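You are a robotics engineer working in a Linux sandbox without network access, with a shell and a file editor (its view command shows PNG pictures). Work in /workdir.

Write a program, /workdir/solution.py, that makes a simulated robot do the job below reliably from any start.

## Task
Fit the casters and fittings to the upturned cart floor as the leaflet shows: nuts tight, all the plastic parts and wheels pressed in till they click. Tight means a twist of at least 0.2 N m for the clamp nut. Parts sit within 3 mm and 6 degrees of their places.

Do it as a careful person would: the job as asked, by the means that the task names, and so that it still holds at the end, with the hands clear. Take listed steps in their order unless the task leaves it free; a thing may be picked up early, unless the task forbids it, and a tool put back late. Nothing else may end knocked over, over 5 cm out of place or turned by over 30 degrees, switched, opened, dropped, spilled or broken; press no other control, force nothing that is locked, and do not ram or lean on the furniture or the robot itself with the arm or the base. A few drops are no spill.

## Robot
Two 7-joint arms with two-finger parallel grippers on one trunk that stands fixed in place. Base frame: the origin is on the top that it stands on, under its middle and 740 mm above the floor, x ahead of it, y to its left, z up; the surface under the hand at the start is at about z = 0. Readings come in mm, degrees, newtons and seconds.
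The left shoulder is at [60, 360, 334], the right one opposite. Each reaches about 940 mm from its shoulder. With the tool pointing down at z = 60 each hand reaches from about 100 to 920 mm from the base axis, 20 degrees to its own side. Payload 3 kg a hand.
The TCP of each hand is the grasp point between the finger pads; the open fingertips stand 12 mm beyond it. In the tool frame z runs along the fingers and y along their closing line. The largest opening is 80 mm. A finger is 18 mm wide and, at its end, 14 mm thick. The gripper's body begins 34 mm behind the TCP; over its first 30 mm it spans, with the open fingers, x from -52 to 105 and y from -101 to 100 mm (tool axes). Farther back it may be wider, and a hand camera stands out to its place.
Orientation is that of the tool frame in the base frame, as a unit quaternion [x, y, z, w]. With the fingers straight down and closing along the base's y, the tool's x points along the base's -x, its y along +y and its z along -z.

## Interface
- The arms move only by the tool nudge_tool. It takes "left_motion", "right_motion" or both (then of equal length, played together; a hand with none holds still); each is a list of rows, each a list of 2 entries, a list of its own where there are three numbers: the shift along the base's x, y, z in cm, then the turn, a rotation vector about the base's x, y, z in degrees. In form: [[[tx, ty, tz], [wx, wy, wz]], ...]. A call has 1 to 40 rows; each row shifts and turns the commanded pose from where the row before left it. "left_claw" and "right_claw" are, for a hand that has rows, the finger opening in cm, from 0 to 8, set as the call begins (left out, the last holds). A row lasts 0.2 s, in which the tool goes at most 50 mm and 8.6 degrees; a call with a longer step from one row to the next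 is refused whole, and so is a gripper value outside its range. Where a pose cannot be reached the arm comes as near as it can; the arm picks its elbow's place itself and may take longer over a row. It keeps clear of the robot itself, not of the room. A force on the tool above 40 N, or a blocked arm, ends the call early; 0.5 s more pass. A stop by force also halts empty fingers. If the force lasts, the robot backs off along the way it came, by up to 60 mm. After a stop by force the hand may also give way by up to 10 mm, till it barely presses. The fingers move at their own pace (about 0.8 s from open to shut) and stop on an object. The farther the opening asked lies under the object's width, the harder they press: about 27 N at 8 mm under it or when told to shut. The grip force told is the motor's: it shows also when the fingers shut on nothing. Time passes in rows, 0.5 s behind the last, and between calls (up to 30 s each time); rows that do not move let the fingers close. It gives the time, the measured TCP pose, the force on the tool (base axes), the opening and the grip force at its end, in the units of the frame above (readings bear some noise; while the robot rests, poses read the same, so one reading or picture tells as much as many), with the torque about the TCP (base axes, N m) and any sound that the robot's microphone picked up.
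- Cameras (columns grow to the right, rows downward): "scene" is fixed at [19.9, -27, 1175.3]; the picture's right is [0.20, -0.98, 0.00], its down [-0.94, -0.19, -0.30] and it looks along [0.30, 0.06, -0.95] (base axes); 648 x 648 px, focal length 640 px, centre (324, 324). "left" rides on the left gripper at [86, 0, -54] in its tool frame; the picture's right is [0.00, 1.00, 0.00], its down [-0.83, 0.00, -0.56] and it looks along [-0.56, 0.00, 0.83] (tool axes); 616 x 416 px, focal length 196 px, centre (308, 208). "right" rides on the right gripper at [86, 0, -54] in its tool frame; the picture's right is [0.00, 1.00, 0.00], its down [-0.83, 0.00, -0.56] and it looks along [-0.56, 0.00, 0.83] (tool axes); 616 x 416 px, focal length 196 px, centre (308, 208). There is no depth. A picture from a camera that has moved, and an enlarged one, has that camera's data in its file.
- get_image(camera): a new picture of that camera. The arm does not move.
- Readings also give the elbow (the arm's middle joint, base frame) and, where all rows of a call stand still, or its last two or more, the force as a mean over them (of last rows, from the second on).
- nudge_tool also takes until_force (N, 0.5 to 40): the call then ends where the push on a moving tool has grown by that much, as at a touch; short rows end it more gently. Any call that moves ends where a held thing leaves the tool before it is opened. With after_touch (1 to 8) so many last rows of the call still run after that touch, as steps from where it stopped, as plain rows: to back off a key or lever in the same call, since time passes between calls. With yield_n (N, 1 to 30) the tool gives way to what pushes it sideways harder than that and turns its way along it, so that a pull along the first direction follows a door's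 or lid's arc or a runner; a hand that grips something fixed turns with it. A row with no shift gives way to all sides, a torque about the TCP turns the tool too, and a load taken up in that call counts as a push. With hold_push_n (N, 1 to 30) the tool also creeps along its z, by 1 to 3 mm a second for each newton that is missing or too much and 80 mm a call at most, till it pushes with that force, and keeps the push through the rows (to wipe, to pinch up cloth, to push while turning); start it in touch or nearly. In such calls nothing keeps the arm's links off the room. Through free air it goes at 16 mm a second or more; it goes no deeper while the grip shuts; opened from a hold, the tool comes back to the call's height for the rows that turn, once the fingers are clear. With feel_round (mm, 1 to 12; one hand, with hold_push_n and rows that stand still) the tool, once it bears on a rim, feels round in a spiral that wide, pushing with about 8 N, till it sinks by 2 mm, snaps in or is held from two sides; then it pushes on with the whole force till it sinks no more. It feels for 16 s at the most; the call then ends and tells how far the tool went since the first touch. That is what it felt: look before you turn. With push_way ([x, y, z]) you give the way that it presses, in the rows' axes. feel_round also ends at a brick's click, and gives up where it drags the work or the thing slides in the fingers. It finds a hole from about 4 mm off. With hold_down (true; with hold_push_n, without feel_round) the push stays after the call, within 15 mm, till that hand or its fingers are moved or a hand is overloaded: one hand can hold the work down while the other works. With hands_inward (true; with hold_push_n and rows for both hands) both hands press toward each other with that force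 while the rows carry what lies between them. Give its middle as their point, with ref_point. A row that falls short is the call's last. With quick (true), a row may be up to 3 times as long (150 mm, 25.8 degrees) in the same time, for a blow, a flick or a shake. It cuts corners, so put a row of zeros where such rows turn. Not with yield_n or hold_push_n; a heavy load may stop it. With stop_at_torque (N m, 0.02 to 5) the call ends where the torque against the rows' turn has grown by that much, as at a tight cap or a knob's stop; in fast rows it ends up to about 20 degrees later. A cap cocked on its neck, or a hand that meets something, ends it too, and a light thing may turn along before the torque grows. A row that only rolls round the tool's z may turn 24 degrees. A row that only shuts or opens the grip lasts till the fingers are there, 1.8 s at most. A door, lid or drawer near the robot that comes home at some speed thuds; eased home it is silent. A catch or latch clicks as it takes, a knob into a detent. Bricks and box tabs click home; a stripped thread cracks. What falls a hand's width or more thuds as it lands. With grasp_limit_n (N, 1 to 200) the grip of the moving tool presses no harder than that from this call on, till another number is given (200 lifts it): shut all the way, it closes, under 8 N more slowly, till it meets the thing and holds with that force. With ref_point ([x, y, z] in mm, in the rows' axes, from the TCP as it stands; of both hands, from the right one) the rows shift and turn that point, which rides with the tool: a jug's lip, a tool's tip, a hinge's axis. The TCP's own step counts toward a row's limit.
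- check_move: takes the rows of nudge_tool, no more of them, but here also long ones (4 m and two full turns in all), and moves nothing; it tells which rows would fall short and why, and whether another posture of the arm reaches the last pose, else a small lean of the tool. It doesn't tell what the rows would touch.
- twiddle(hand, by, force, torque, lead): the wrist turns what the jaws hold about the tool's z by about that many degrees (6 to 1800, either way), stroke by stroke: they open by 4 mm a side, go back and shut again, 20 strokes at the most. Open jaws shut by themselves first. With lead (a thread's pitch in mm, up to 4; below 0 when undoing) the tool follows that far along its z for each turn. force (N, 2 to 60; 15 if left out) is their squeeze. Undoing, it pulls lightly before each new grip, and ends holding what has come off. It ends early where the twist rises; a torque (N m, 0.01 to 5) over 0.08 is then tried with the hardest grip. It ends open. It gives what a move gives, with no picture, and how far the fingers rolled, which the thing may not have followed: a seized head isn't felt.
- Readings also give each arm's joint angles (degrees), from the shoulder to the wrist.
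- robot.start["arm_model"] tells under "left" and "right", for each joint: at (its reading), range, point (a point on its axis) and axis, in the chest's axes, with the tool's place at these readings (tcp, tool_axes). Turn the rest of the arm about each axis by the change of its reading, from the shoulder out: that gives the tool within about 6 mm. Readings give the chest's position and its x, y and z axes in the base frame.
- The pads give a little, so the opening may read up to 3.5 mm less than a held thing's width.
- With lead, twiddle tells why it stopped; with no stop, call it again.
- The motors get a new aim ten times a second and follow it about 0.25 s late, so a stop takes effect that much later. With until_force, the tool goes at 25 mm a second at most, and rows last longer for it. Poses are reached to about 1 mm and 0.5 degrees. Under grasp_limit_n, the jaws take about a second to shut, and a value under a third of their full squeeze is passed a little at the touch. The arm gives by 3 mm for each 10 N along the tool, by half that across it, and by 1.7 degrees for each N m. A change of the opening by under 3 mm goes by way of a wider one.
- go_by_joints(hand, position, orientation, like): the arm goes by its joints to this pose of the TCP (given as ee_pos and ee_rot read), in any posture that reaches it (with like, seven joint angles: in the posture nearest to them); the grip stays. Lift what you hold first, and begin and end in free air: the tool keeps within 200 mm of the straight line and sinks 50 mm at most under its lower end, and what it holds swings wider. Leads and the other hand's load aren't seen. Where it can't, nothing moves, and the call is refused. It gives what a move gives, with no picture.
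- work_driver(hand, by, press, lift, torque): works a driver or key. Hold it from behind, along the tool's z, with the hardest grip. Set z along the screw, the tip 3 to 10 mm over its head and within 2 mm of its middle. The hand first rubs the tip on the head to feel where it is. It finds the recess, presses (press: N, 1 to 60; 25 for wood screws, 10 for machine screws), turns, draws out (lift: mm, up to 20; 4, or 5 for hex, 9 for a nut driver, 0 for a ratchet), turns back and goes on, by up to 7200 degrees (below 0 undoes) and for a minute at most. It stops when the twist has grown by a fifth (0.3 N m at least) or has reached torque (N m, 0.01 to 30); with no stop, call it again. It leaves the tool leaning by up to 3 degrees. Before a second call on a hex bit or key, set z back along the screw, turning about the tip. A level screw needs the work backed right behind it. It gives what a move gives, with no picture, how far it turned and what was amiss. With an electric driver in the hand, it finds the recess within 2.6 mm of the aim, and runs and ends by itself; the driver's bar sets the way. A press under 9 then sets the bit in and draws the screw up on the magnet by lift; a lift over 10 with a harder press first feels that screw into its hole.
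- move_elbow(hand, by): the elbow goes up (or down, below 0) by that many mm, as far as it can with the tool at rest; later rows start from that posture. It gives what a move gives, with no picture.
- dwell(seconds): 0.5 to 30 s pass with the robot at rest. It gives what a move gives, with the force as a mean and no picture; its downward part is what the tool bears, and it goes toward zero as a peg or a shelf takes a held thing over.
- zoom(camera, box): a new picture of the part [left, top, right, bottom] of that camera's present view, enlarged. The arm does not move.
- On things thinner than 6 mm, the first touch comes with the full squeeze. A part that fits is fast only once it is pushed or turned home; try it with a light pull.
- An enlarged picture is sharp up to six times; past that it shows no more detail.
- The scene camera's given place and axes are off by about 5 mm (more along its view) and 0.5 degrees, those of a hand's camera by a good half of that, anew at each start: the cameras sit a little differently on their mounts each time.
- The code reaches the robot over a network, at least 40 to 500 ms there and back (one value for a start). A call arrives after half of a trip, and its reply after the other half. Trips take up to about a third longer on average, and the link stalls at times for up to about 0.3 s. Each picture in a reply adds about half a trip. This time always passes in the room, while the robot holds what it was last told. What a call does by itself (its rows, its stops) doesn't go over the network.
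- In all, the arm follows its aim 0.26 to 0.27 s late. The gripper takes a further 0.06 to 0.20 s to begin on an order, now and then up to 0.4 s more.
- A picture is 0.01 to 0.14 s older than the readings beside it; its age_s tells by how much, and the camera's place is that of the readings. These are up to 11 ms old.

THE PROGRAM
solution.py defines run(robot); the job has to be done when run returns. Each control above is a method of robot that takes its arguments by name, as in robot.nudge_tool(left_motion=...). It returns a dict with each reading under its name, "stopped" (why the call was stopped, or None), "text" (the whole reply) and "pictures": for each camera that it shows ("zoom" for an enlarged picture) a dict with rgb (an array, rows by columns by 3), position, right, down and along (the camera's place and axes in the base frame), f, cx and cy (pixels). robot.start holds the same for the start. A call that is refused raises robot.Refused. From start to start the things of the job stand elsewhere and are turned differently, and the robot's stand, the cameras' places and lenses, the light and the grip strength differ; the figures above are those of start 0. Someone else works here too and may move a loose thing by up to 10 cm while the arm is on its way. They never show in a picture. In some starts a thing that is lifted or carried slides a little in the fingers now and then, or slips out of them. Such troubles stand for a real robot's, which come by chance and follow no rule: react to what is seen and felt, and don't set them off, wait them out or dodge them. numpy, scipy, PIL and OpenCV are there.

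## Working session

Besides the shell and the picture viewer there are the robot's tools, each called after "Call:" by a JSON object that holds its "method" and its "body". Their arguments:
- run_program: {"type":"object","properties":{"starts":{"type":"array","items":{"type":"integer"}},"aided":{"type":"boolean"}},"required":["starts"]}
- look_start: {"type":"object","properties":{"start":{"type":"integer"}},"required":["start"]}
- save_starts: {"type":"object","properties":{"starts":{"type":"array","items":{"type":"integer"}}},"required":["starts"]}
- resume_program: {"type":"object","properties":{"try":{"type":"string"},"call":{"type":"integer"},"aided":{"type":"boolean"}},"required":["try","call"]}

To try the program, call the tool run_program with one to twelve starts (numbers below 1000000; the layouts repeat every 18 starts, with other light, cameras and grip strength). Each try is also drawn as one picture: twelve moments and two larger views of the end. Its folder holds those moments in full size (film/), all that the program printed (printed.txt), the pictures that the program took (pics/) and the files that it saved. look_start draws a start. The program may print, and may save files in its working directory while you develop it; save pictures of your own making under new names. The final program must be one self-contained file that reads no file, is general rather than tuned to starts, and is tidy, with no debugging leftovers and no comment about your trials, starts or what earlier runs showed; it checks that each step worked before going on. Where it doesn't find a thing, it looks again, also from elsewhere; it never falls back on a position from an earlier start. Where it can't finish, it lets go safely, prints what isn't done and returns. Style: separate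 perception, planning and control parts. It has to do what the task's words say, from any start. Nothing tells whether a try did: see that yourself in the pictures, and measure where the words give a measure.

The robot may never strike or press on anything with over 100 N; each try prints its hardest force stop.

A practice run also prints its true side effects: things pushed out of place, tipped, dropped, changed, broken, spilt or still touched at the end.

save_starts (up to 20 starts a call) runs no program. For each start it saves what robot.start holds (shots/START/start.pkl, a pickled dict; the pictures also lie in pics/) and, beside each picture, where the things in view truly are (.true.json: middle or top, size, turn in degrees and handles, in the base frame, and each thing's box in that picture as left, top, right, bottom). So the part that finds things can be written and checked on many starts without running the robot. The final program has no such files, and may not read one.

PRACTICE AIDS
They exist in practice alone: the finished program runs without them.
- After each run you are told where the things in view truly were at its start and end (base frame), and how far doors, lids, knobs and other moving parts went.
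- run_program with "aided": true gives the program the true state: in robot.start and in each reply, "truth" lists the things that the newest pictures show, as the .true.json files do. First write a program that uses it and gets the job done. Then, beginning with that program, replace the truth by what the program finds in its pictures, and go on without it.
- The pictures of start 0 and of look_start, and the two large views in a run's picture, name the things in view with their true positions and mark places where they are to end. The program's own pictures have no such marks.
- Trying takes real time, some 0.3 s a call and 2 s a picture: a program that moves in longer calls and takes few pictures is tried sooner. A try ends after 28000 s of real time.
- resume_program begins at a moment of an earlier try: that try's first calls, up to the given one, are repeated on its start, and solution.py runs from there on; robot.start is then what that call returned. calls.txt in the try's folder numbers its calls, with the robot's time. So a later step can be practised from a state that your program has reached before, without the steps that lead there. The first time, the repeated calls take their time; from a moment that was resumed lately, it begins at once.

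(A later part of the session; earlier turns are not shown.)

```bash
cd /workdir; sed -n 1,420p src/20_vision.py
```

```text
# ======================================================================================================
# Perception
# ======================================================================================================

CAMERA_IN_TOOL = np.array([[0.0, -0.8269, -0.5624, 85.8], [1.0, 0.0, 0.0, 0.0],
                           [0.0, -0.5624, 0.8269, -53.5], [0.0, 0.0, 0.0, 1.0]])

PLAN_STEP = 2.0
PLAN = np.stack(np.meshgrid(np.arange(-20, 800, PLAN_STEP), np.arange(-780, 780, PLAN_STEP), indexing="ij"), axis=-1)


class Mount:
    """How a hand camera sits: its small offset from the place that its pictures give."""

    def __init__(self):
        self.error = np.zeros(6)
        self.correction = np.eye(4)
        self.table_colour = np.array([-0.17, 0.0, 4.7])

    def set(self, error):
        self.error = np.array(error)
        self.correction = shift(*error[:3]) @ turn(*error[3:])


def ramp(values, zero, one):
    return np.clip((values - zero) / (one - zero), 0, 1)


def colour_classes(rgb, mount):
    """How well (0 to 1) each pixel suits each class of colour. The blue of the table serves as the reference."""
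    red, green, blue = cv2.split(np.log(cv2.GaussianBlur(rgb, (0, 0), 0.7).astype(np.float32) + 4))
    channels = [red - blue, green - (red + blue) / 2, (red + green + blue) / 3]
    blueish = (channels[0] < -0.04) & (np.abs(channels[1]) < 0.07) & (channels[2] > 4)
    if blueish.mean() > 0.04:
        mount.table_colour = np.array([np.median(channel[blueish][::7]) for channel in channels])
    warm, lime, light = (channel - np.float32(usual) for channel, usual in zip(channels, mount.table_colour))
    tinted, vivid, grey = ramp(warm, 0.07, 0.17), ramp(warm, 0.6, 0.85), ramp(np.abs(lime), 0.11, 0.07)
    hue, lit = lime / np.maximum(warm, 0.3), ramp(light + 0.7 * vivid, -1.1, -0.8)
    return {
        "table": (1 - tinted) * grey * ramp(light, 0.6, 0.45),
        "pale": np.maximum(tinted, ramp(light, 0.45, 0.6)) * grey * ramp(warm, 0.68, 0.55) * ramp(light, -0.55, -0.3),
        "black": tinted * ramp(light, -0.2, -0.5) * (1 - vivid * lit),
        "red": ramp(warm, 0.4, 0.6) * ramp(hue, -0.13, -0.19) * ramp(light, -1.3, -1.0),
        "brown": ramp(warm, 0.4, 0.62) * ramp(hue, -0.19, -0.13) * ramp(hue, 0.07, 0.03) * lit,
        "wood": ramp(warm, 0.3, 0.45) * ramp(hue, 0.0, 0.05) * ramp(hue, 0.22, 0.17) * ramp(light, -1.0, -0.7),
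        "yellow": vivid * ramp(hue, 0.15, 0.21)}


class View:
    """A picture of a hand camera. Pixel coordinates count from the middle of the first pixel."""

    def __init__(self, picture, mount, opening):
        self.rgb = np.ascontiguousarray(picture["rgb"])
        self.mount, self.opening = mount, opening
        self.given = frame([picture[key] for key in ("right", "down", "along")], picture["position"])
        self.tool = self.given @ inv(CAMERA_IN_TOOL)
        self.f = picture["f"]
        self.centre = np.array([picture["cx"], picture["cy"]]) - 0.5
        self.size = np.array(self.rgb.shape[1::-1])
        self._outlines = {}

    @property
    def pose(self):
        return self.given @ self.mount.correction

    @cached_property
    def colours(self):
        return {name: (255 * share).astype(np.uint8) for name, share in colour_classes(self.rgb, self.mount).items()}

    def coloured(self, names):
        """How well (0 to 1) each pixel suits one of the classes of colour."""
        return np.max([self.colours[name] for name in names], axis=0) / np.float32(255)

    def local(self, points):
        pose = self.pose
        return (points - pose[:3, 3]) @ pose[:3, :3]

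    def project(self, points):
        local = self.local(points)
        return self.centre + self.f * local[..., :2] / np.maximum(local[..., 2:], 1.0)

    def scale(self, point):
        """Pixels per mm at a point."""
        return self.f / max(self.local(point)[2], 1.0)

    def at_height(self, pixels, z):
        """Where the rays through the pixels reach the height z."""
        pose = self.pose
        rays = np.concatenate([(pixels - self.centre) / self.f, np.ones_like(pixels[..., :1])], axis=-1) @ pose[:3, :3].T
        return pose[:3, 3] + rays * (z - pose[2, 3]) / np.minimum(rays[..., 2:], -1e-3)

    def holds(self, pixels, border=0):
        return np.all((pixels >= border) & (pixels <= self.size - 1 - border), axis=-1)

    def hidden(self, points, triangles):
        """Which of the points lie behind one of the triangles."""
        eye = self.pose[:3, 3]
        a, b, c = np.moveaxis(triangles - eye, 1, 0)
        sides = np.stack([np.cross(b, c), np.cross(c, a), np.cross(a, b)])
        volume = np.sum(a * sides[0], axis=1)
        sides = (sides[:, volume < -1e-6] / volume[volume < -1e-6, None]).astype(np.float32)
        u, v, w = sides @ (points - eye).T.astype(np.float32)
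        return np.any((u >= 0) & (v >= 0) & (w >= 0) & (u + v + w > 1.004), axis=0)

    def shows(self, point, things):
        """Whether a point is in plain view among the things, and neither far off nor seen at a low angle."""
        return (self.scale(point) > 0.45 and angle_between(self.pose[:3, 3] - point, UP) < 48
                and self.sample(~self.hand_mask, self.project(point + circle(20, 0, sides=6))).all()
                and not self.hidden(point[None], np.concatenate([thing.triangles for thing in things]))[0])

    def silhouette(self, triangles, grow=0):
        mask = np.zeros(self.rgb.shape[:2], np.uint8)
        local = self.local(triangles)
        facing = np.sum(np.cross(local[:, 0], local[:, 1]) * local[:, 2], axis=1) < 0
        triangles = triangles[facing & (local[..., 2].min(axis=1) > 5)]
        for corners in np.clip(self.project(triangles) * 8, -1e5, 1e5).round().astype(np.int32):
            cv2.fillConvexPoly(mask, corners, 1, shift=3)
        return (cv2.dilate(mask, np.ones((2 * grow + 1,) * 2, np.uint8)) if grow else mask) > 0

    def outline(self, thing):
        """The flat indices of the pixels that a thing covers."""
        key = thing.kind, thing.pose.tobytes()
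        if key not in self._outlines:
            self._outlines[key] = np.flatnonzero(self.silhouette(thing.triangles, grow=2)).astype(np.int32)
        return self._outlines[key]

    def plan_homography(self, z):
        """From (column, row) of the plan at the height z to pixels."""
        pose = self.pose
        lens = np.array([[self.f, 0, self.centre[0]], [0, self.f, self.centre[1]], [0, 0, 1]])
        return lens @ pose[:3, :3].T @ np.c_[[0, PLAN_STEP, 0], [PLAN_STEP, 0, 0], np.r_[PLAN[0, 0], z] - pose[:3, 3]]

    def slopes(self, blur):
        """The gradient of the three colours, scaled so that a step reads alike at every blur."""
        return self._slopes(max(0.7, round(blur * 2) / 2))

    @lru_cache(12)
    def _slopes(self, blur):
        smooth = cv2.GaussianBlur(np.sqrt(self.rgb.astype(np.float32) + 8), (0, 0), blur)
        return [cv2.Sobel(smooth, -1, dx, 1 - dx, scale=np.hypot(blur, 0.8) / 8) for dx in (1, 0)]

    def edge_strength(self, pixels, normals, blur):
        """0 to 1: how clearly an edge runs through each pixel, square to its normal."""
        pixels = pixels.astype(np.float32)
        gx, gy = (cv2.remap(slope, pixels, None, cv2.INTER_LINEAR) for slope in self.slopes(blur))
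        across = norm(gx * normals[..., :1] + gy * normals[..., 1:], axis=-1)
        along = norm(gy * normals[..., :1] - gx * normals[..., 1:], axis=-1)
        strength = np.maximum(across - along, 0)
        return strength / (strength + 0.3)

    @lru_cache(8)
    def edge_maps(self, tolerance):
        """For eight directions of the normal: the clearest edge within the tolerance (pixels) of each pixel."""
        gx, gy = self.slopes(min(tolerance / 3, 2.0))
        xx, xy, yy = ((a * b).sum(axis=2) for a, b in ((gx, gx), (gx, gy), (gy, gy)))
        maps = []
        for angle in np.arange(8) * np.pi / 8:
            c, s = np.float32(np.cos(angle)), np.float32(np.sin(angle))
            across = np.abs(c * c * xx + 2 * c * s * xy + s * s * yy)
            strength = np.maximum(np.sqrt(across) - 1.5 * np.sqrt(np.abs(xx + yy - across)), 0)
            maps.append(cv2.dilate(strength / (strength + 0.3), np.ones((2 * tolerance + 1,) * 2, np.uint8)))
        return (255 * np.array(maps)).astype(np.uint8)

    def sample(self, image, pixels, layer=0):
        """The image's values at the pixels; 0 outside the picture."""
        (width, height), (column, row) = self.size, ((pixels[..., axis] + 0.5).astype(np.int32) for axis in (0, 1))
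        inside = (column > 0) & (column < width) & (row > 0) & (row < height)
        return image.take((layer * height + row) * width + column, mode="clip") * inside

    @cached_property
    def hand(self):
        return np.concatenate([apply(self.tool, PALM)] + [
            apply(self.tool @ turn(z=angle) @ shift(y=self.opening / 2), FINGER) for angle in (0, 180)])

    @cached_property
    def hand_mask(self):
        mask = self.silhouette(self.hand, grow=round(2 * self.f / 100))
        mask[max(0, int(self.centre[1] + 0.76 * self.f)):] = True
        return mask


def visible_edges(view, shape, pose, screens=None, most=400):
    """The edge points of a shape that a view shows, with their tangents, in the shape's own frame."""
    rays = shape.points - apply(inv(pose), view.pose[:3, 3])
    first, second = np.sum(rays * shape.first, axis=1) < 0, np.sum(rays * shape.second, axis=1) < 0
    index = np.flatnonzero((first != second) | (shape.sharp & first))
    index = index[view.holds(view.project(apply(pose, shape.points[index])), 3)]
    if len(index) > most:
        index = index[np.linspace(0, len(index) - 1, most).astype(int)]
    triangles = apply(pose, shape.triangles)
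    triangles = np.concatenate([triangles, view.hand] + ([] if screens is None else [screens]))
    index = index[~view.hidden(apply(pose, shape.points[index]), triangles)]
    return shape.points[index], shape.tangents[index]


def edge_pixels(view, pose, points, tangents):
    pixels = view.project(apply(pose, points))
    direction = unit(view.project(apply(pose, points + 0.2 * tangents)) - pixels)
    return pixels, direction[:, ::-1] * [-1, 1]


def edge_support(view, shapes, pose, screens=None):
    """0 to 1: how clearly the view shows an edge at each of the visible edge points of the shapes."""
    points, tangents = map(np.concatenate, zip(*(visible_edges(view, shape, pose, screens, 250) for shape in shapes)))
    if len(points) < 8:
        return np.zeros(1)
    scale = view.scale(apply(pose, shapes[0].middle))
    pixels, normals = edge_pixels(view, pose, points, tangents)
    offsets = np.linspace(-1, 1, 3)[:, None] * max(0.6, 0.3 * scale)
    return view.edge_strength(pixels[:, None] + offsets * normals[:, None], normals[:, None], scale / 4).max(axis=1)


def match_edges(view, pixels, normals, reach):
    """For each model edge point, the way (pixels) along its normal to the picture's edge, and a weight."""
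    offsets = np.linspace(-reach, reach, 21)
    strength = view.edge_strength(pixels[:, None] + offsets[:, None] * normals[:, None], normals[:, None], reach / 5)
    left, middle, right = strength[:, :-2], strength[:, 1:-1], strength[:, 2:]
    peaks = np.where((middle > left) & (middle >= right), middle, 0) * np.exp(-1.2 * (offsets[1:-1] / reach) ** 2)
    best = np.arange(len(pixels)), peaks.argmax(axis=1)
    fraction = (left[best] - right[best]) / np.minimum(2 * (left[best] + right[best] - 2 * middle[best]), -1e-6)
    return offsets[1:-1][best[1]] + np.clip(fraction, -0.5, 0.5) * reach / 10, np.where(peaks[best] > 0, middle[best], 0)


def align(sights, spread, reaches, screens=None, most=400):
    """The parameters x for which the model edges lie on the pictures' edges.

    sights(x) lists (view, shape, pose), spread gives the usual size of each parameter, and reaches the
    distances (mm) over which edges are sought, one for each round.
    """
    x, spread = np.zeros(len(spread)), np.asarray(spread, float) + 1e-6
    for reach in reaches:
        matches = {}
        for number, (view, shape, pose) in enumerate(sights(x)):
            points, tangents = visible_edges(view, shape, pose, screens, most)
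            if len(points) >= 8:
                pixels, normals = edge_pixels(view, pose, points, tangents)
                width = max(2.0, reach * view.scale(apply(pose, points.mean(axis=0))))
                way, weight = match_edges(view, pixels, normals, width)
                matches[number] = points, normals / width, pixels + way[:, None] * normals, weight
        if not matches:
            break

        def misses(values):
            seen = sights(values)
            return np.concatenate([np.sum((seen[number][0].project(apply(seen[number][2], points)) - found) * normals, axis=1)
                                   for number, (points, normals, found, _) in matches.items()])

        miss = misses(x)
        jacobian = np.stack([(misses(x + step) - miss) / 0.01 for step in np.eye(len(x)) * 0.01], axis=1)
        trust, step = np.concatenate([match[3] for match in matches.values()]) ** 2, np.zeros(len(x))
        for tolerance in (0.8, 0.5, 0.3, 0.2, 0.2):
            weighted = jacobian.T * trust / (1 + ((miss + jacobian @ step) / tolerance) ** 2) ** 2
            prior = 1 / (spread ** 2 + (x + step) ** 2 / 4)
            step = -np.linalg.solve(weighted @ jacobian + np.diag(prior), weighted @ miss + prior * x)
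        x = x + step
    sights(x)
    return x


def plan_of(views, image_of, z):
    """The images of the views laid on the plan at the height z; the view from most nearly above counts most."""
    total, weights = 0, 1e-6
    for view in views:
        warp, eye = view.plan_homography(z), view.pose
        seen, image = (cv2.warpPerspective(image.astype(np.float32), warp, PLAN.shape[1::-1], flags=cv2.WARP_INVERSE_MAP | 1)
                       for image in (~view.hand_mask, image_of(view)))
        ahead = (PLAN - eye[:2, 3]) @ eye[:2, 2] > eye[2, 3] * eye[2, 2]
        weight = seen * ahead * (np.sum((PLAN - eye[:2, 3]) ** 2, axis=2) / eye[2, 3] ** 2 + 1) ** -3
        total, weights = total + weight * image, weights + weight
    return (total / weights).astype(np.float32)


def table_region(views):
    """The cells of the plan that belong to this table; the things on the tables beside it are other people's."""
    blue = ndimage.binary_opening(plan_of(views, lambda view: view.coloured(["table"]), 0) > 0.6, np.ones((7, 7)))
    labels, _ = ndimage.label(blue)
    sizes = np.bincount(labels.ravel())
    rows, columns = np.nonzero(blue & (sizes > 0.1 * sizes[1:].max(initial=0))[labels])
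    region = np.zeros(PLAN.shape[:2], np.uint8)
    if len(rows):
        cv2.fillConvexPoly(region, cv2.convexHull(np.c_[columns, rows].astype(np.int32)), 1)
    return ndimage.binary_erosion(region, iterations=7)


class Search:
    """Looks for things of one kind in some views, leaving aside what the known things explain."""

    def __init__(self, views, kind, known):
        self.views, self.kind, self.known = views, kind, known
        self._evidence = {}

    def evidence(self, view):
        """From -1 (another colour) over 0 (hidden or explained) to 1 (the kind's colour), for each pixel."""
        if view not in self._evidence:
            match = view.coloured(self.kind.colours)
            evidence = match + view.coloured(self.kind.colours + self.kind.trim) - 1
            for thing in self.known:
                area = view.outline(thing)
                theirs = np.max([view.colours[colour].flat[area] for colour in thing.kind.colours + thing.kind.trim], axis=0) / 255
                evidence.flat[area] = match.flat[area] = match.flat[area] * ramp(theirs, 0.4, 0.1)
            self._evidence[view] = np.where(view.hand_mask, 0, evidence).astype(np.float32)
        return self._evidence[view]

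    def screens(self, point):
        """The triangles of the known things that may hide something at a point."""
        near = [thing.triangles for thing in self.known
                if norm(thing.middle - point) < thing.kind.shape.radius + self.kind.shape.radius + 25]
        return np.concatenate(near) if near else None

    def has_room(self, pose):
        thing = Thing(self.kind, pose)
        return not any(pierces(thing, other.pose) if other.kind is FLOOR else thing.overlaps(other)
                       for other in self.known if other.kind is not ARM_FOOT)

    def best_views(self, point, most=3):
        def worth(view):
            pixels = view.project(point + min(self.kind.shape.radius, 60) * 0.7 * circle(1, 0, sides=6))
            return view.sample(~view.hand_mask, pixels).mean() ** 2 * view.scale(point) * unit(view.pose[:3, 3] - point)[2]
        ranked = sorted(self.views, key=worth, reverse=True)[:most]
        return [view for view in ranked if worth(view) > 0.25 * worth(ranked[0])]

    def quality(self, views, pose, screens):
        """0 to 1: how well the edges and the colour in the views suit the thing at a pose."""
        shape, sums = self.kind.shape, np.zeros(5)
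        for view in views:
            edges, scale = edge_support(view, [shape], pose, screens), view.scale(apply(pose, shape.middle))
            if len(edges) < 8:
                continue
            outline = view.silhouette(apply(pose, shape.triangles))
            border = cv2.dilate(outline.view(np.uint8), np.ones((3, 3)), iterations=int(3 + 2 * scale)) > cv2.dilate(
                outline.view(np.uint8), np.ones((3, 3)), iterations=2)
            inside, outside = self.evidence(view)[outline], self.evidence(view)[border]
            if len(inside) and len(outside):
                sums += len(edges) * scale * np.array([1, edges.mean(), np.maximum(inside, 0).mean(),
                                                       max(np.abs(inside).mean(), 0.5), np.maximum(outside, 0).mean()])
        _, edges, coloured, telling, spilt = sums / max(sums[0], 1e-9)
        return edges * (coloured / max(telling, 1e-9)) * (1 - 0.7 * spilt)

    def scan(self, views, pose, offsets, step, screens):
        """(score, pose) for the offset, on a grid of that step, at which a pose suits the views best."""
        shape, edge_sum, colour_sum, count = self.kind.shape, 0, 0, 0
        skin_points = shape.skin[np.linspace(0, len(shape.skin) - 1, 50).astype(int)]
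        for view in views:
            points, tangents = visible_edges(view, shape, pose, screens, 110)
            if len(points) < 8:
                continue
            normals = edge_pixels(view, pose, points, tangents)[1]
            spots = apply(pose, np.concatenate([points, skin_points]))
            pixels = view.project(spots + np.eye(4, 3)[:, None])
            pixels = np.tensordot(np.c_[offsets, 1 - offsets.sum(axis=1)].astype(np.float32), pixels.astype(np.float32), 1)
            direction = np.round(np.arctan2(normals[:, 1], normals[:, 0]) * 8 / np.pi).astype(int) % 8
            maps = view.edge_maps(max(1, round(0.6 * step * view.scale(np.r_[apply(pose, shape.middle)[:2], 15]))))
            edge_sum += view.sample(maps, pixels[:, :len(points)], direction).sum(axis=1) / 255
            colour_sum += view.sample(self.evidence(view), pixels[:, len(points):]).mean(axis=1) * len(points)
            count += len(points)
        scores = edge_sum / count * (1 + colour_sum / count) if count else np.zeros(1)
        return scores.max(), shift(*offsets[scores.argmax()]) @ pose

    def refine(self, views, pose, screens, reach=3.0, level=True):
        """The pose nearby at which the edges fit; if level, at the same height and tilt."""
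        shape = self.kind.shape
        middle = apply(pose, shape.middle)
        reaches = np.geomspace(reach, max(0.6, min(reach, 2 / views[0].scale(middle))), 4 if level else 6)
        axes = np.eye(6)[[0, 1, 5]] if level else np.eye(6)
        step = align(lambda x: [(view, shape, moved(pose, x @ axes, middle)) for view in views],
                     axes @ [reach, reach, reach, 8, 8, 5], reaches, screens, 250)
        return moved(pose, step @ axes, middle)

    def near(self, point, radius, rests=None, guesses=()):
        """(quality, pose) of the best fit with its middle about within a radius of a point, in one of the ways of lying."""
        kind, step = self.kind, max(2.0, radius / 7)
        rests = rests or [shift(z=z) @ rest for rest in kind.rests for z in supports(self.known, point)]
        point = np.r_[point[:2], apply(rests[-1], kind.shape.middle)[2]]
        views, screens, offsets = self.best_views(point), self.screens(point), disc(radius, step)
        yaw_step = np.clip(np.degrees(2 * step / kind.shape.radius), 3, 15)
        poses = [shift(*point[:2]) @ turn(z=yaw) @ rest for rest in rests
                 for yaw in (np.arange(0, kind.period(rest), yaw_step) if kind.period(rest) > 15 else [0])]
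        ranked = sorted((self.scan(views[:2], pose, offsets, step, screens) for pose in poses), key=lambda guess: -guess[0])
        fits, starts = [(0.0, None)], []
        for score, pose in ranked:
            lie = kind.lie(pose)
            alike = [other for way, other in starts if way == lie]
            if score > 0.7 * ranked[0][0] and len(alike) < 3 and not any(
                    angle_between(pose[:2, :3].ravel(), other[:2, :3].ravel()) < 20 and abs(pose[2, 3] - other[2, 3]) < 1
                    for other in alike):
                starts.append((lie, pose))
        for lie, pose in starts + [(kind.lie(guess), guess) for guess in guesses]:
            pose = self.refine(views, pose, screens, max(3.0, radius / 5))
            if self.has_room(pose):
                fits.append((self.quality(views, pose, screens) * (0.95 if lie else 1), pose))
        return max(fits, key=lambda fit: fit[0])

    def likeness(self, pose, screens):
        """(0 to 1, the length of the edges in view) for a thing at a pose, which may lie on things of its own colour."""
        kind, edges, colours, length = self.kind, [], [[0]], 0
        points = apply(pose, kind.shape.skin[::1 + len(kind.shape.skin) // 300])
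        for view in self.views:
            edges.append(edge_support(view, [kind.shape], pose, screens))
            length += len(visible_edges(view, kind.shape, pose, screens, 5000)[0])
            pixels = view.project(points if screens is None else points[~view.hidden(points, screens)])
            colours.append(view.sample(view.coloured(kind.colours + kind.trim), pixels)[view.sample(~view.hand_mask, pixels)])
        return np.concatenate(edges).mean() ** 1.5 * np.concatenate(colours).mean() ** 0.5, length

    def anyhow(self, point, guesses):
        """(quality, pose) of the best fit near a point, at any tilt and height. This takes views from several sides."""
        kind, shape, views = self.kind, self.kind.shape, self.views
        step = np.clip(shape.radius / 6, 4, 12)
        screens, offsets = self.screens(point), disc(4.5 * step, step, np.arange(0, 45, step))
        poses = [shift(*point[:2]) @ turn(z=yaw) @ pose for pose in kind.tumbles(1.2 * step)
                 for yaw in np.arange(0, kind.period(pose), np.degrees(1.7 * step / shape.radius))]
        tries, fits, chance = [(guess, reach) for guess in guesses for reach in (2, step)], [], np.random.default_rng(0)
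        for _, pose in sorted((self.scan(views, pose, offsets, step, None) for pose in poses), key=lambda guess: -guess[0]):
            if len(tries) < 32 and all(kind.gap(pose, other) > 1.5 * step for other, _ in tries):
                tries.append((pose, step))
        for reach, leaders in ((step / 1.5, 4), (step / 2, 2), (0, 0)):
            for pose in (self.refine(views, guess, screens, way, level=False) for guess, way in tries):
                if self.has_room(pose) and Thing(kind, pose).bottom > -3:
                    fits.append((*self.likeness(pose, screens), pose))
            fits.sort(key=lambda fit: -fit[0] * fit[1] ** 0.5)
            spans = np.ptp(shape.corners, axis=0)[[[1, 2], [0, 2], [0, 1]]].max(axis=1)
```

```bash
cd /workdir; sed -n 420,521p src/20_vision.py; cat src/40_control.py
```

```text
            spans = np.ptp(shape.corners, axis=0)[[[1, 2], [0, 2], [0, 1]]].max(axis=1)
            spread = reach * np.r_[0.75, 0.75, 0.75, 2.2 * np.degrees(1 / spans)]
            tries = [(pose @ moved(np.eye(4), chance.normal(0, spread), shape.middle), reach)
                     for _, _, pose in fits[:leaders] for _ in range(4)]
        return fits[0][::2] if fits else (0.0, None)

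    def spots(self, most, region=None):
        """Places on the table whose colour suggests the kind, the likeliest first."""
        shape = self.kind.shape
        plans = [plan_of(self.views, self.evidence, z) for z in ((shape.middle[2], shape.middle[2] + 16) if shape.radius < 45 else (5,))]
        best = np.full(PLAN.shape[:2], -1, np.float32)
        half = int(shape.radius / PLAN_STEP) + 7
        rest = self.kind.rests[0]
        for yaw in np.arange(0, self.kind.period(rest), 15 if shape.radius < 100 else 5):
            footprint = np.zeros((2 * half + 1,) * 2, np.uint8)
            for corners in apply(turn(z=yaw) @ rest, shape.triangles)[..., 1::-1] / PLAN_STEP + half:
                cv2.fillConvexPoly(footprint, corners.round().astype(np.int32), 1)
            border = cv2.dilate(footprint, np.ones((11, 11))) - cv2.dilate(footprint, np.ones((5, 5)))
            template = footprint / footprint.sum() - 0.5 * border / border.sum()
            for plan in plans:
                best = np.maximum(best, cv2.filter2D(plan, -1, template.astype(np.float32), borderType=cv2.BORDER_CONSTANT))
        if region is not None:
            best[~region] = -1
        spots = []
        while len(spots) < most and best.max() > 0.1:
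            spots.append(PLAN[np.unravel_index(best.argmax(), best.shape)])
            best[norm(PLAN - spots[-1], axis=2) < min(shape.radius, 30) + 3] = -1
        return spots


def calibrate(views, floor):
    """Sets the mounts of both cameras from their views of the floor and of the fingers; gives the floor's true pose."""
    mounts = list(dict.fromkeys(view.mount for view in views))
    errors = [mount.error for mount in mounts]

    def sights(x):
        for number, (mount, error) in enumerate(zip(mounts, errors)):
            mount.set(error + x[3 + 8 * number:9 + 8 * number])
        seen = [(view, FLOOR_FACE, moved(floor, np.r_[x[:2], 0, 0, 0, x[2]])) for view in views]
        for view, (number, side) in itertools.product(views, enumerate((1, -1))):
            play = x[9 + 8 * mounts.index(view.mount) + number]
            seen.append((view, STRIPE_MARKS[number], view.tool @ shift(y=side * view.opening / 2 + play)))
        return seen

    x = align(sights, [3, 3, 0.5] + [3, 3, 3, 0.3, 0.3, 0.3, 0.3, 0.3] * len(mounts), (6, 5, 4, 3, 2, 1.5, 1, 1))
    return moved(floor, np.r_[x[:2], 0, 0, 0, x[2]])


def supports(known, point):
    """The heights at which something may stand near a point."""
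    heights = [0.0]
    for thing in known:
        local = apply(inv(thing.pose), np.r_[point[:2], 0])[:2]
        corners = thing.kind.shape.corners
        if thing.kind in (BLOCK, FLOOR) and np.all((local > corners[:, :2].min(axis=0)) & (local < corners[:, :2].max(axis=0))):
            heights = [8.0, 16.0] if thing.kind is BLOCK else [0.0, FLOOR_TOP]
    return heights


def find_station(views, region):
    """The floor and the other large things on the table."""
    known = [Thing(ARM_FOOT, shift(*foot)) for foot in FEET] + [Thing(POST_FOOT, shift())]
    for kind, radius in ((FLOOR, 20), (LEAFLET, 42), (BLOCK, 20), (STRIPS, 20), (CARTON, 42)):
        search = Search(views, kind, known)
        fits = [search.near(spot, radius) for spot in search.spots(2, ndimage.binary_dilation(region, iterations=30))]
        quality, pose = max(fits, key=lambda fit: fit[0], default=(0, None))
        if quality > 0.35:
            known += [Thing(each, pose) for each in (FLOOR_PIECES if kind is FLOOR else [kind])]
    return known


def find_parts(views, known, kind, count, region):
    """Up to count more things of a kind, each with the quality of its fit."""
    if not count:
        return []
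    search = Search(views, kind, known)
    fits = [search.near(spot, 20 if kind.shape.radius > 45 else 12) for spot in search.spots(count + 5, region)]
    found = []
    for quality, pose in sorted(fits, key=lambda fit: -fit[0]):
        if quality > 0.05 and len(found) < count + 1:
            thing = Thing(kind, pose)
            if not any(thing.overlaps(other) or norm(thing.middle - other.middle) < 12 for _, other in found):
                found.append((quality, thing))
    return found


def find_in_hand(view, kind, expected):
    """(quality, pose in the tool's frame) of a held part. It can slide and swivel between the pads, but little else."""
    shapes = [kind.shape, *kind.details]

    def fit_from(start):
        def held(x):
            return view.tool @ moved(start, x, np.zeros(3))
        step = align(lambda x: [(view, shape, held(x)) for shape in shapes], [1.5, 0.5, 0.7, 0.3, 1.5, 0.5],
                     (5, 4, 3, 2, 1.2, 0.8, 0.6, 0.6))
        return edge_support(view, shapes, held(step)).mean(), inv(view.tool) @ held(step)

    best = max((fit_from(shift(x) @ expected) for x in (0, -3, 3)), key=lambda fit: fit[0])
    if best[0] < 0.6:
        for x, z, swivel in itertools.product((0, -6, 6), (0, 5, -5), (0, -5, 5, -12, 12, -20, 20)):
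            best = max(best, fit_from(shift(x, 0, z + 6) @ turn(y=swivel) @ shift(z=-6) @ expected), key=lambda fit: fit[0])
    return best

# ======================================================================================================
# Control
# ======================================================================================================

STILL = [[0.0, 0.0, 0.0], [0.0, 0.0, 0.0]]


class Link:
    """The robot, with its newest readings and the sounds heard since they were last cleared."""

    def __init__(self, robot):
        self.robot, self.readings, self.heard = robot, robot.start, ""

    @property
    def clicked(self):
        return "snap" in self.heard or "click" in self.heard

    def call(self, control, **arguments):
        try:
            reply = getattr(self.robot, control)(**arguments)
        except self.robot.Refused as refusal:
            raise Trouble(f"{control} was refused: {refusal}") from refusal
        if "left_ee_pos" in reply:
            self.readings = reply
            self.heard += reply.get("heard") or ""
        return reply


def rows_along(poses):
    steps = (step_between(start, end) for start, end in zip(poses, poses[1:]))
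    return [[(step[:3] / 10).tolist(), step[3:].tolist()] for step in steps]


class Hand:
    """One arm with its gripper and its camera."""

    def __init__(self, link, name):
        self.link, self.name, self.mount = link, name, Mount()
        self.lens = link.robot.start["pictures"][name]

    def read(self, what):
        return np.array(self.link.readings[f"{self.name}_{what}"], float)

    @property
    def pose(self):
        return frame(Rotation.from_quat(self.read("ee_rot")).as_matrix().T, self.read("ee_pos"))

    @property
    def opening(self):
        return float(self.read("gripper_width"))

    @property
    def yaw(self):
        return heading(self.pose[:3, 1]) - 90

    def play(self, rows, opening=None, **options):
        """Plays the rows; gives the reason if they were stopped."""
        if opening is not None:
            options[f"{self.name}_claw"] = float(np.clip(opening, 0, 80)) / 10
        for first in range(0, len(rows), 40):
            stopped = self.link.call("nudge_tool", **{f"{self.name}_motion": rows[first:first + 40]}, **options)["stopped"]
            if stopped:
                return re.split(r"[.;]\s", stopped)[0]
        return None

    def rows_to(self, poses, shift_step=45.0, turn_step=8.0):
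        return rows_along(traced([self.pose, *poses], shift_step, turn_step))

    def reaches(self, poses):
        rows = rows_along([self.pose, *poses])
        return "would fall short" not in self.link.call("check_move", **{f"{self.name}_motion": rows})["text"]

    def can_take(self, pose):
        """Whether any posture of the arm reaches a pose."""
        return "no clear posture" not in self.link.call("check_move", **{f"{self.name}_motion": rows_along([self.pose, pose])})["text"]

    def holds(self, width=None):
        """Whether the fingers are shut on something, of about that width if one is given."""
        return self.opening > 0.8 and self.read("gripper_force") > 5 and (width is None or -6 < self.opening - width < 3)

    def height_over(self, pose):
        return self.pose[2, 3] - pose[2, 3]

    def move(self, *poses, speed=45.0, **options):
        """Goes through the poses; anything that keeps the tool from the last of them is Trouble."""
        for way in (poses, poses[-1:]):
            stopped = self.play(self.rows_to(way, speed), **options)
            miss = step_between(self.pose, poses[-1])
            if stopped or norm(miss[:3]) > 20:
                break
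            if norm(miss[:3]) < 5 and norm(miss[3:]) < 3:
                return
        raise Trouble(f"the {self.name} hand didn't get there: {stopped or 'it fell short'}")

    def settle(self, pose, point=(0, 0, 0), tolerance=0.7):
        """Brings a point of the tool's frame to where a pose puts it.

        The arm moves in steps of about a millimetre; a short lift and return takes out a part of a step by chance.
        """
        for _ in range(7):
            twist = step_between(self.pose, pose)[3:]
            twist[np.abs(twist) < 0.5] = 0
            miss = apply(pose, point) - apply(moved(self.pose, np.r_[0, 0, 0, twist]), point)
            if norm(miss[:2]) < tolerance and abs(miss[2]) < 1.2 and not twist.any():
                break
            step = np.r_[np.round(miss / 1.1), twist]
            lift = shift(z=0 if step.any() else 3)
            self.play(self.rows_to([lift @ self.pose, moved(self.pose, step)], 2, 3))

    def lower(self, pose, force, speed=5.0):
        """Goes toward a pose until it meets something; gives the height that is left."""
        self.play(self.rows_to([pose], speed), until_force=force)
        return self.height_over(pose)

    def push_down(self, force, seconds, **options):
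        self.play([STILL] * round(seconds / 0.2), hold_push_n=force, push_way=[0, 0, -1], **options)

    def rub(self, direction, force):
        """Slides 2 mm to and fro while pushing down."""
        rows = [[(0.05 * way * direction).tolist(), STILL[1]] for way in [1] * 4 + [-1] * 8 + [1] * 4]
        self.play(rows, hold_push_n=force, push_way=[0, 0, -1])

    def twist(self, torque):
        """Shuts the fingers and turns them clockwise, a little at a time; gives the highest twist (N m) that they met."""
        self.grip(0)
        highest = 0.0
        for _ in range(6):
            self.play([[STILL[0], [0.0, 0.0, -1.0]]] * 3 + [STILL] * 2)
            highest = max(highest, self.read("moment")[2])
            if highest >= torque:
                break
        return highest

    def grip(self, opening):
        self.play([STILL], opening)
        return self.opening

    def picture(self):
        return View(self.link.call("get_image", camera=self.name)["pictures"][self.name], self.mount, self.opening)

    def close_up(self, point, radius):
        """An enlarged picture of what lies within a radius of a point."""
        x, y, depth = apply(inv(self.pose @ CAMERA_IN_TOOL), point)
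        size = np.array(self.lens["rgb"].shape[1::-1])
        half = size / 2 * np.clip(2 * self.lens["f"] * radius / max(depth, 1) / size[1], 1 / 6, 1)
        middle = np.clip(size / 2 + self.lens["f"] * np.array([x, y]) / max(depth, 1), half, size - half)
        reply = self.link.call("zoom", camera=self.name, box=np.r_[middle - half, middle + half].round().astype(int).tolist())
        return View(reply["pictures"]["zoom"], self.mount, self.opening)


def move_both(hands, poses):
    """Takes both hands straight to their poses at once."""
    steps = [step_between(hand.pose, pose) for hand, pose in zip(hands, poses)]
    count = int(max(max(norm(step[:3]) / 45, norm(step[3:]) / 8) for step in steps)) + 1
    rows = {f"{hand.name}_motion": [[(step[:3] / 10 / count).tolist(), (step[3:] / count).tolist()]] * count + [STILL] * 2
            for hand, step in zip(hands, steps)}
    stopped = hands[0].link.call("nudge_tool", **rows, left_claw=8, right_claw=8)["stopped"]
    if stopped:
        raise Trouble(f"the hands were stopped: {stopped}")
```

```bash
cd /workdir; sed -n 1,290p src/50_job.py
```

```text
# ======================================================================================================
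# The job
# ======================================================================================================

SWEEP = ((380, 450, -170, 250), (560, 450, -170, 290), (560, 150, -490, 290), (380, 150, -490, 250))   # x, left y, right y, z
PARKED = {"left": tool_pose((340, 880, 250), 60), "right": tool_pose((340, -880, 250), -60)}
SURE, SEEN = 0.5, 0.36                               # the quality of a fit that needs no second look, and of one that counts
HOVER = 60.0
NUT_PITCH, NUT_GRIP = 1.0, 26.5                      # the latter is the height of the TCP over the nut's seat
NUT_TWIST, LEAST_TWIST = 0.3, 0.21                   # N m: what is aimed at, and what will do where the fingers slip
MOVES_A_SEAT = 24


@dataclass
class Fitting:
    """How a kind of part goes into its seat. Heights count from the seat."""
    depth: float                                     # the height of the first possible touch
    caught: float                                    # the height under which it is surely on its way in
    clicks: bool = False
    let_go: tuple = (0,)                             # the heights at which the fingers may open
    opening: float = 0.0                             # of the fingers as they press on it,
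    yaws: tuple = ROUND                              # and the yaws on the floor at which they can
    slant: np.ndarray = field(default_factory=shift)  # how it is held on the way in, so that its own edges guide it


FITTINGS = {RING: Fitting(8, 5, True, opening=78), CATCH: Fitting(10, 6, True), BUSH: Fitting(10, 6.5, True, (3, 5)),
            RAIL: Fitting(20, 14, let_go=(0, 4, 8, 12), opening=30, yaws=(45, 135, 225, 315)),
            FORK: Fitting(18, 10, opening=16, yaws=(90, 270), slant=shift(y=FORK_HOLE) @ turn(x=5) @ shift(y=-FORK_HOLE)),
            NUT: Fitting(15.5, 11, let_go=(7,)), WHEEL: Fitting(33, 7, True)}


def is_entering(thing, seat):
    """Whether a part is in its seat, or well on its way in."""
    step = step_between(seat, thing.kind.nearest(thing.pose, seat))
    return norm(step[:2]) < 4 and -3 < step[2] < FITTINGS[thing.kind].caught + 1 and norm(step[3:]) < 12


@dataclass
class Load:
    """A part in the fingers."""
    thing: Thing
    plan: Transfer
    in_hand: np.ndarray                              # the part in the tool's frame
    source: np.ndarray                               # the tool's pose where the part came free


class Job:
    def __init__(self, robot):
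        self.link, self.planner = Link(robot), Planner(robot.start)
        self.hands = {name: Hand(self.link, name) for name in HANDS}
        self.things, self.floor = [], None
        self.proofs = {kind: [] for kind in SEATS}   # how each fitted part was found to be home
        self.active, self.load = None, None          # the name of the hand at work, and what it holds
        self.astray = None                           # where the part that was handled last is to be looked for

    @property
    def hand(self):
        return self.hands[self.active]

    def others(self, thing):
        return [other for other in self.things if other is not thing]

    def loose(self, kinds=PARTS):
        return [thing for thing in self.things if thing.kind in kinds and not thing.fitted]

    def missing(self, kind):
        return kind.count - sum(thing.kind is kind for thing in self.things)

    def fitted(self, kind):
        return sum(thing.kind is kind and thing.fitted for thing in self.things)

    # ---------------------------------------------------------------- getting about

    def travel(self, hand, goal, opening=None):
        """Takes a hand, and what it holds, over everything to a pose."""
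        points = np.r_[finger_points(hand.opening), finger_points(hand.opening if opening is None else opening)]
        if self.load:
            points = np.r_[points, apply(self.load.in_hand, self.load.thing.kind.shape.skin)]
        for again in (False, True):
            if again or abs(hand.read("joint angles")[2]) > 90:
                self.unwind(hand, points)
            routes = self.planner.routes(hand.name, self.things, hand.read("joint angles"), hand.pose, goal, points)
            for poses in itertools.islice(routes, 5):
                if hand.reaches([*poses, goal]):
                    if poses[0, 2, 3] > hand.pose[2, 3] + 2:
                        hand.move(poses[0])
                    hand.move(*thinned(poses), opening=opening)
                    if poses[-1, 2, 3] > goal[2, 3] + 2:
                        hand.move(goal)
                    return
        self.planner.shunned.append((hand.name, goal))
        raise Trouble(f"the {hand.name} hand finds no way")

    def unwind(self, hand, points):
        """Brings the arm back into the posture that the planner reckons with."""
        hand.play(hand.rows_to(self.planner.way_to_unwind(hand.name, self.things, hand.pose, points)))
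        pose = hand.pose
        posture = self.planner.arms[hand.name].solve(pose[None])[0][0]
        with contextlib.suppress(Trouble):
            self.link.call("go_by_joints", hand=hand.name, position=pose[:3, 3].tolist(),
                           orientation=Rotation.from_matrix(pose[:3, :3]).as_quat().tolist(), like=posture.tolist())

    def use(self, name):
        """The hand of that name, with the other one out of its way."""
        if name != self.active:
            other = HANDS[name == "left"]
            self.travel(self.hands[other], PARKED[other], opening=80)
            self.active = name
        return self.hands[name]

    def reach_for(self, point, yaws, opening, height):
        """Takes an empty hand, pointing down, to a height over a point; gives the tool's pose at the point."""
        poses = np.array([tool_pose(point, yaw) for yaw in yaws])
        turns = norm(rotation_of(poses @ inv(self.hand.pose)), axis=1)
        name, pose = self.planner.stance(self.things, poses, 0.03 * turns, opening, 2, self.active)
        hand = self.use(name)
        self.travel(hand, shift(z=height + 25) @ pose, opening)
        hand.move(shift(z=height) @ pose, speed=5, until_force=4)
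        hand.settle(shift(z=height) @ pose)
        return pose

    # ---------------------------------------------------------------- looking

    def sweep(self, offset=(0, 0, 0)):
        """Pictures of the whole table."""
        hands, views = list(self.hands.values()), []
        stops = [[tool_pose(np.add((x, y, z), offset), 0, 30) for y in ys] for x, *ys, z in SWEEP]
        if self.floor is None:
            move_both(hands, [shift(min(0, 470 - hand.pose[0, 3]), 0, max(0, 290 - hand.pose[2, 3])) @ hand.pose for hand in hands])
        else:
            self.travel(self.use("right"), stops[0][1], opening=80)
            self.travel(hands[0], stops[0][0], opening=80)
        self.active = None
        for poses in stops:
            move_both(hands, poses)
            views += [hand.picture() for hand in hands]
        return views

    def look_at(self, point, distance, radius, yaw=None, pitch=30, names=HANDS):
        """A picture of a point from about a distance, yaw and pitch."""
        options = list(itertools.product(range(0, 360, 20), (-15, 0, 15, 30, 45, 60), (1, 1.25, 1.6)))
        poses = np.array([tool_pose(point, a, b) @ shift(*-distance * far * CAMERA_IN_TOOL[:3, 2] - CAMERA_IN_TOOL[:3, 3])
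                          for a, b, far in options])
        costs = np.array([0.2 * abs(b - pitch) + 15 * far + (0.2 * abs((a - yaw + 180) % 360 - 180) if yaw is not None else 0)
                          for a, b, far in options])
        costs[poses[:, 2, 3] < 75] = np.inf
        name, pose = self.planner.stance(self.things, poses, costs, 80, 15, self.active, names)
        hand = self.use(name)
        self.travel(hand, pose, opening=80)
        hand.play([STILL] * 2)
        return hand.close_up(point, radius)

    def on_bare_table(self, thing):
        """Whether a part has nothing under it or close beside it."""
        room = self.planner.room(self.others(thing))
        return thing.bottom < 2 and room.heights(apply(thing.pose, thing.kind.shape.skin), 4).max() < 1

    def refit(self, views, thing, radius=9):
        """Whether the views show a loose part about where it is believed to be; if so, its pose is brought up to date."""
        kind = thing.kind
        rests = kind.rests if self.on_bare_table(thing) else [kind.grounded(thing.pose, thing.bottom)]
        quality, pose = Search(views, kind, self.others(thing)).near(thing.middle, radius, rests, [thing.pose])
        if quality > SEEN:
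            thing.pose = kind.nearest(pose, thing.pose)
        return quality > SEEN

    def examine(self, thing):
        """Like refit, with new pictures. Among other things a part may lie in any way, so it is looked at from three sides."""
        kind, radius = thing.kind, thing.kind.shape.radius + 45
        distance, yaw = max(170, 1.3 * radius), self.hand.yaw if self.active else 0
        if self.on_bare_table(thing):
            return self.refit([self.look_at(thing.middle, distance, radius)], thing, 14)
        views = [self.look_at(thing.middle, distance, radius, side, 5) for side in (yaw, yaw + 115, yaw + 230)]
        seats = [self.floor @ seat for seat in SEATS[kind][self.fitted(kind):][:1]]
        quality, pose = Search(views, kind, self.others(thing)).anyhow(thing.middle, [thing.pose, *seats])
        if quality > SEEN:
            thing.pose = pose
        return quality > SEEN

    def get_bearings(self):
        """Finds the floor and what stands round it, and calibrates both cameras on the floor."""
        views = []
        for offset in ((0, 0, 0), (-40, 60, 40), (-40, -60, 40)):
            views += self.sweep(offset)
            self.planner.set_table(table_region(views))
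            self.things = find_station(views, self.planner.region)
            if not self.missing(FLOOR):
                break
        else:
            raise Trouble("the cart floor is not to be seen")
        floor, close = next(thing.pose for thing in self.things if thing.kind is FLOOR), []
        for name, side in (("right", 1), ("left", -1)):
            for x, yaw, pitch, distance in ((0, 130, 30, 220), (0, 60, 30, 220), (0, -40, 10, 220), (-60, 0, 20, 170)):
                close.append(self.look_at(apply(floor, (x, 0, FLOOR_TOP)), distance, 0.65 * distance, side * yaw, pitch, [name]))
        self.floor = calibrate(close, floor)
        self.things = [Thing(thing.kind, self.floor if thing.kind in FLOOR_PIECES else thing.pose) for thing in self.things]
        for thing in self.things:
            if thing.kind in (BLOCK, STRIPS, LEAFLET, CARTON):
                search = Search(views, thing.kind, self.others(thing))
                thing.pose = search.refine(search.best_views(thing.middle), thing.pose, None, 5)
        return views

    def take_stock(self, views, places=(), untouched=False):
        """Finds the missing parts in the views; while some are still missing, it looks at the places in turn.

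        Parts that nobody has touched yet can be trusted to rest on level ground.
        """
        doubted = []
        for place in [None, *places]:
            if not any(self.missing(kind) for kind in PARTS):
                break
            with contextlib.suppress(Trouble):
                if place is not None:
                    views = views[-11:] + [self.look_at(place, 230, 230)]
                for kind in PARTS:
                    for quality, thing in find_parts(views, self.things, kind, self.missing(kind), self.planner.region):
                        if not self.missing(kind) or any(other.kind is kind and norm(other.middle - thing.middle) < 12 for other in doubted):
                            continue
                        doubted.append(Thing(kind, thing.pose))
                        if quality > SURE and (untouched or self.on_bare_table(thing)) or self.examine(thing):
                            self.things.append(thing)

    def survey(self, views, untouched=False):
        """Finds the missing parts, wherever they are on the table."""
        ys = PLAN[self.planner.region][:, 1]
        places = [np.r_[x, y, 0] for x in (130, 660, 400) for y in np.linspace(ys.min() + 110, ys.max() - 110, 4)]
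        self.take_stock(views, places, untouched)

    def forget_moved(self, views):
        """Forgets the loose parts that the views show to be gone."""
        for thing in self.loose():
            plain = [view for view in views if view.shows(thing.middle, self.others(thing))]
            if plain and not self.refit(plain, thing):
                self.things.remove(thing)

    def look_anew(self, place):
        """Finds out how things lie round a place where something went wrong."""
        self.things = [thing for thing in self.things if thing not in self.loose() or norm((thing.middle - place)[:2]) > 15]
        yaw = self.hand.yaw
        views = [self.look_at(np.r_[place[:2], 15], 240, 190, side, 20) for side in (yaw, yaw + 120)]
        self.forget_moved(views)
        self.take_stock(views)

    # ---------------------------------------------------------------- handling

    def pick(self, thing, plan):
        """Takes a part and lifts it, unless the plan no longer suits what is seen; tells which."""
        hand, before = self.use(plan.hand), thing.pose
        hand.grip(80)
        for pose in (thing.pose @ plan.grip, plan.target @ plan.grip):
            if not hand.can_take(pose):
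                self.planner.shunned.append((hand.name, pose))
                return False
        self.travel(hand, shift(z=HOVER) @ thing.pose @ plan.grip)
        hand.play([STILL])
        views = [hand.close_up(thing.middle, thing.kind.shape.radius + 30)]
        self.astray = thing.middle
        if not self.refit(views, thing):
            raise Trouble(f"the {thing.kind.name} is not where it was")
        for other in self.loose():
            if other is not thing and views[0].holds(views[0].project(other.middle), 30):
                search = Search(views, other.kind, self.others(other))
                pose = search.refine(views, other.pose, search.screens(other.middle))
                if search.quality(views, pose, search.screens(other.middle)) > SURE:
                    other.pose = pose
        tool, way_out = thing.pose @ plan.grip, [thing.pose @ pose @ plan.grip for pose in plan.way_out]
        play = self.planner.fit_cost(self.planner.room(self.others(thing)), tool[None], plan.width)[1][0]
        change = step_between(before, thing.pose)
        if not play or norm(change[3:]) > 12 or norm(change[:3]) > (max(1.5, thing.kind.shape.radius / 25) if way_out else 12):
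            return False
        self.planner.shunned.append((hand.name, tool))       # until it has worked
        if not hand.reaches([shift(z=HOVER) @ tool, tool, *way_out]):
            return False
        above = shift(z=np.clip(apply(thing.pose, thing.kind.shape.corners)[:, 2].max() + 22 - tool[2, 3], 12, HOVER)) @ tool
        hand.move(shift(z=HOVER) @ tool, opening=plan.width + 2 * play)
        for pose in (above, tool):
            stopped = hand.play(hand.rows_to([pose], 5), until_force=4)
            if hand.height_over(pose) > (2.5 if stopped else 6):
                raise Trouble(f"the fingers met something on the way down to the {thing.kind.name}")
            hand.settle(pose)
        hand.grip(0)
        if not hand.holds(None if plan.anyhow else plan.width):
            hand.grip(plan.width + 2 * play)
            raise Trouble(f"the fingers didn't get hold of the {thing.kind.name}")
        self.things.remove(thing)
        self.load = Load(thing, plan, inv(plan.grip), [tool, *way_out][-1])
        if way_out:
            hand.move(*way_out, speed=5, until_force=20)
        self.lift()
```

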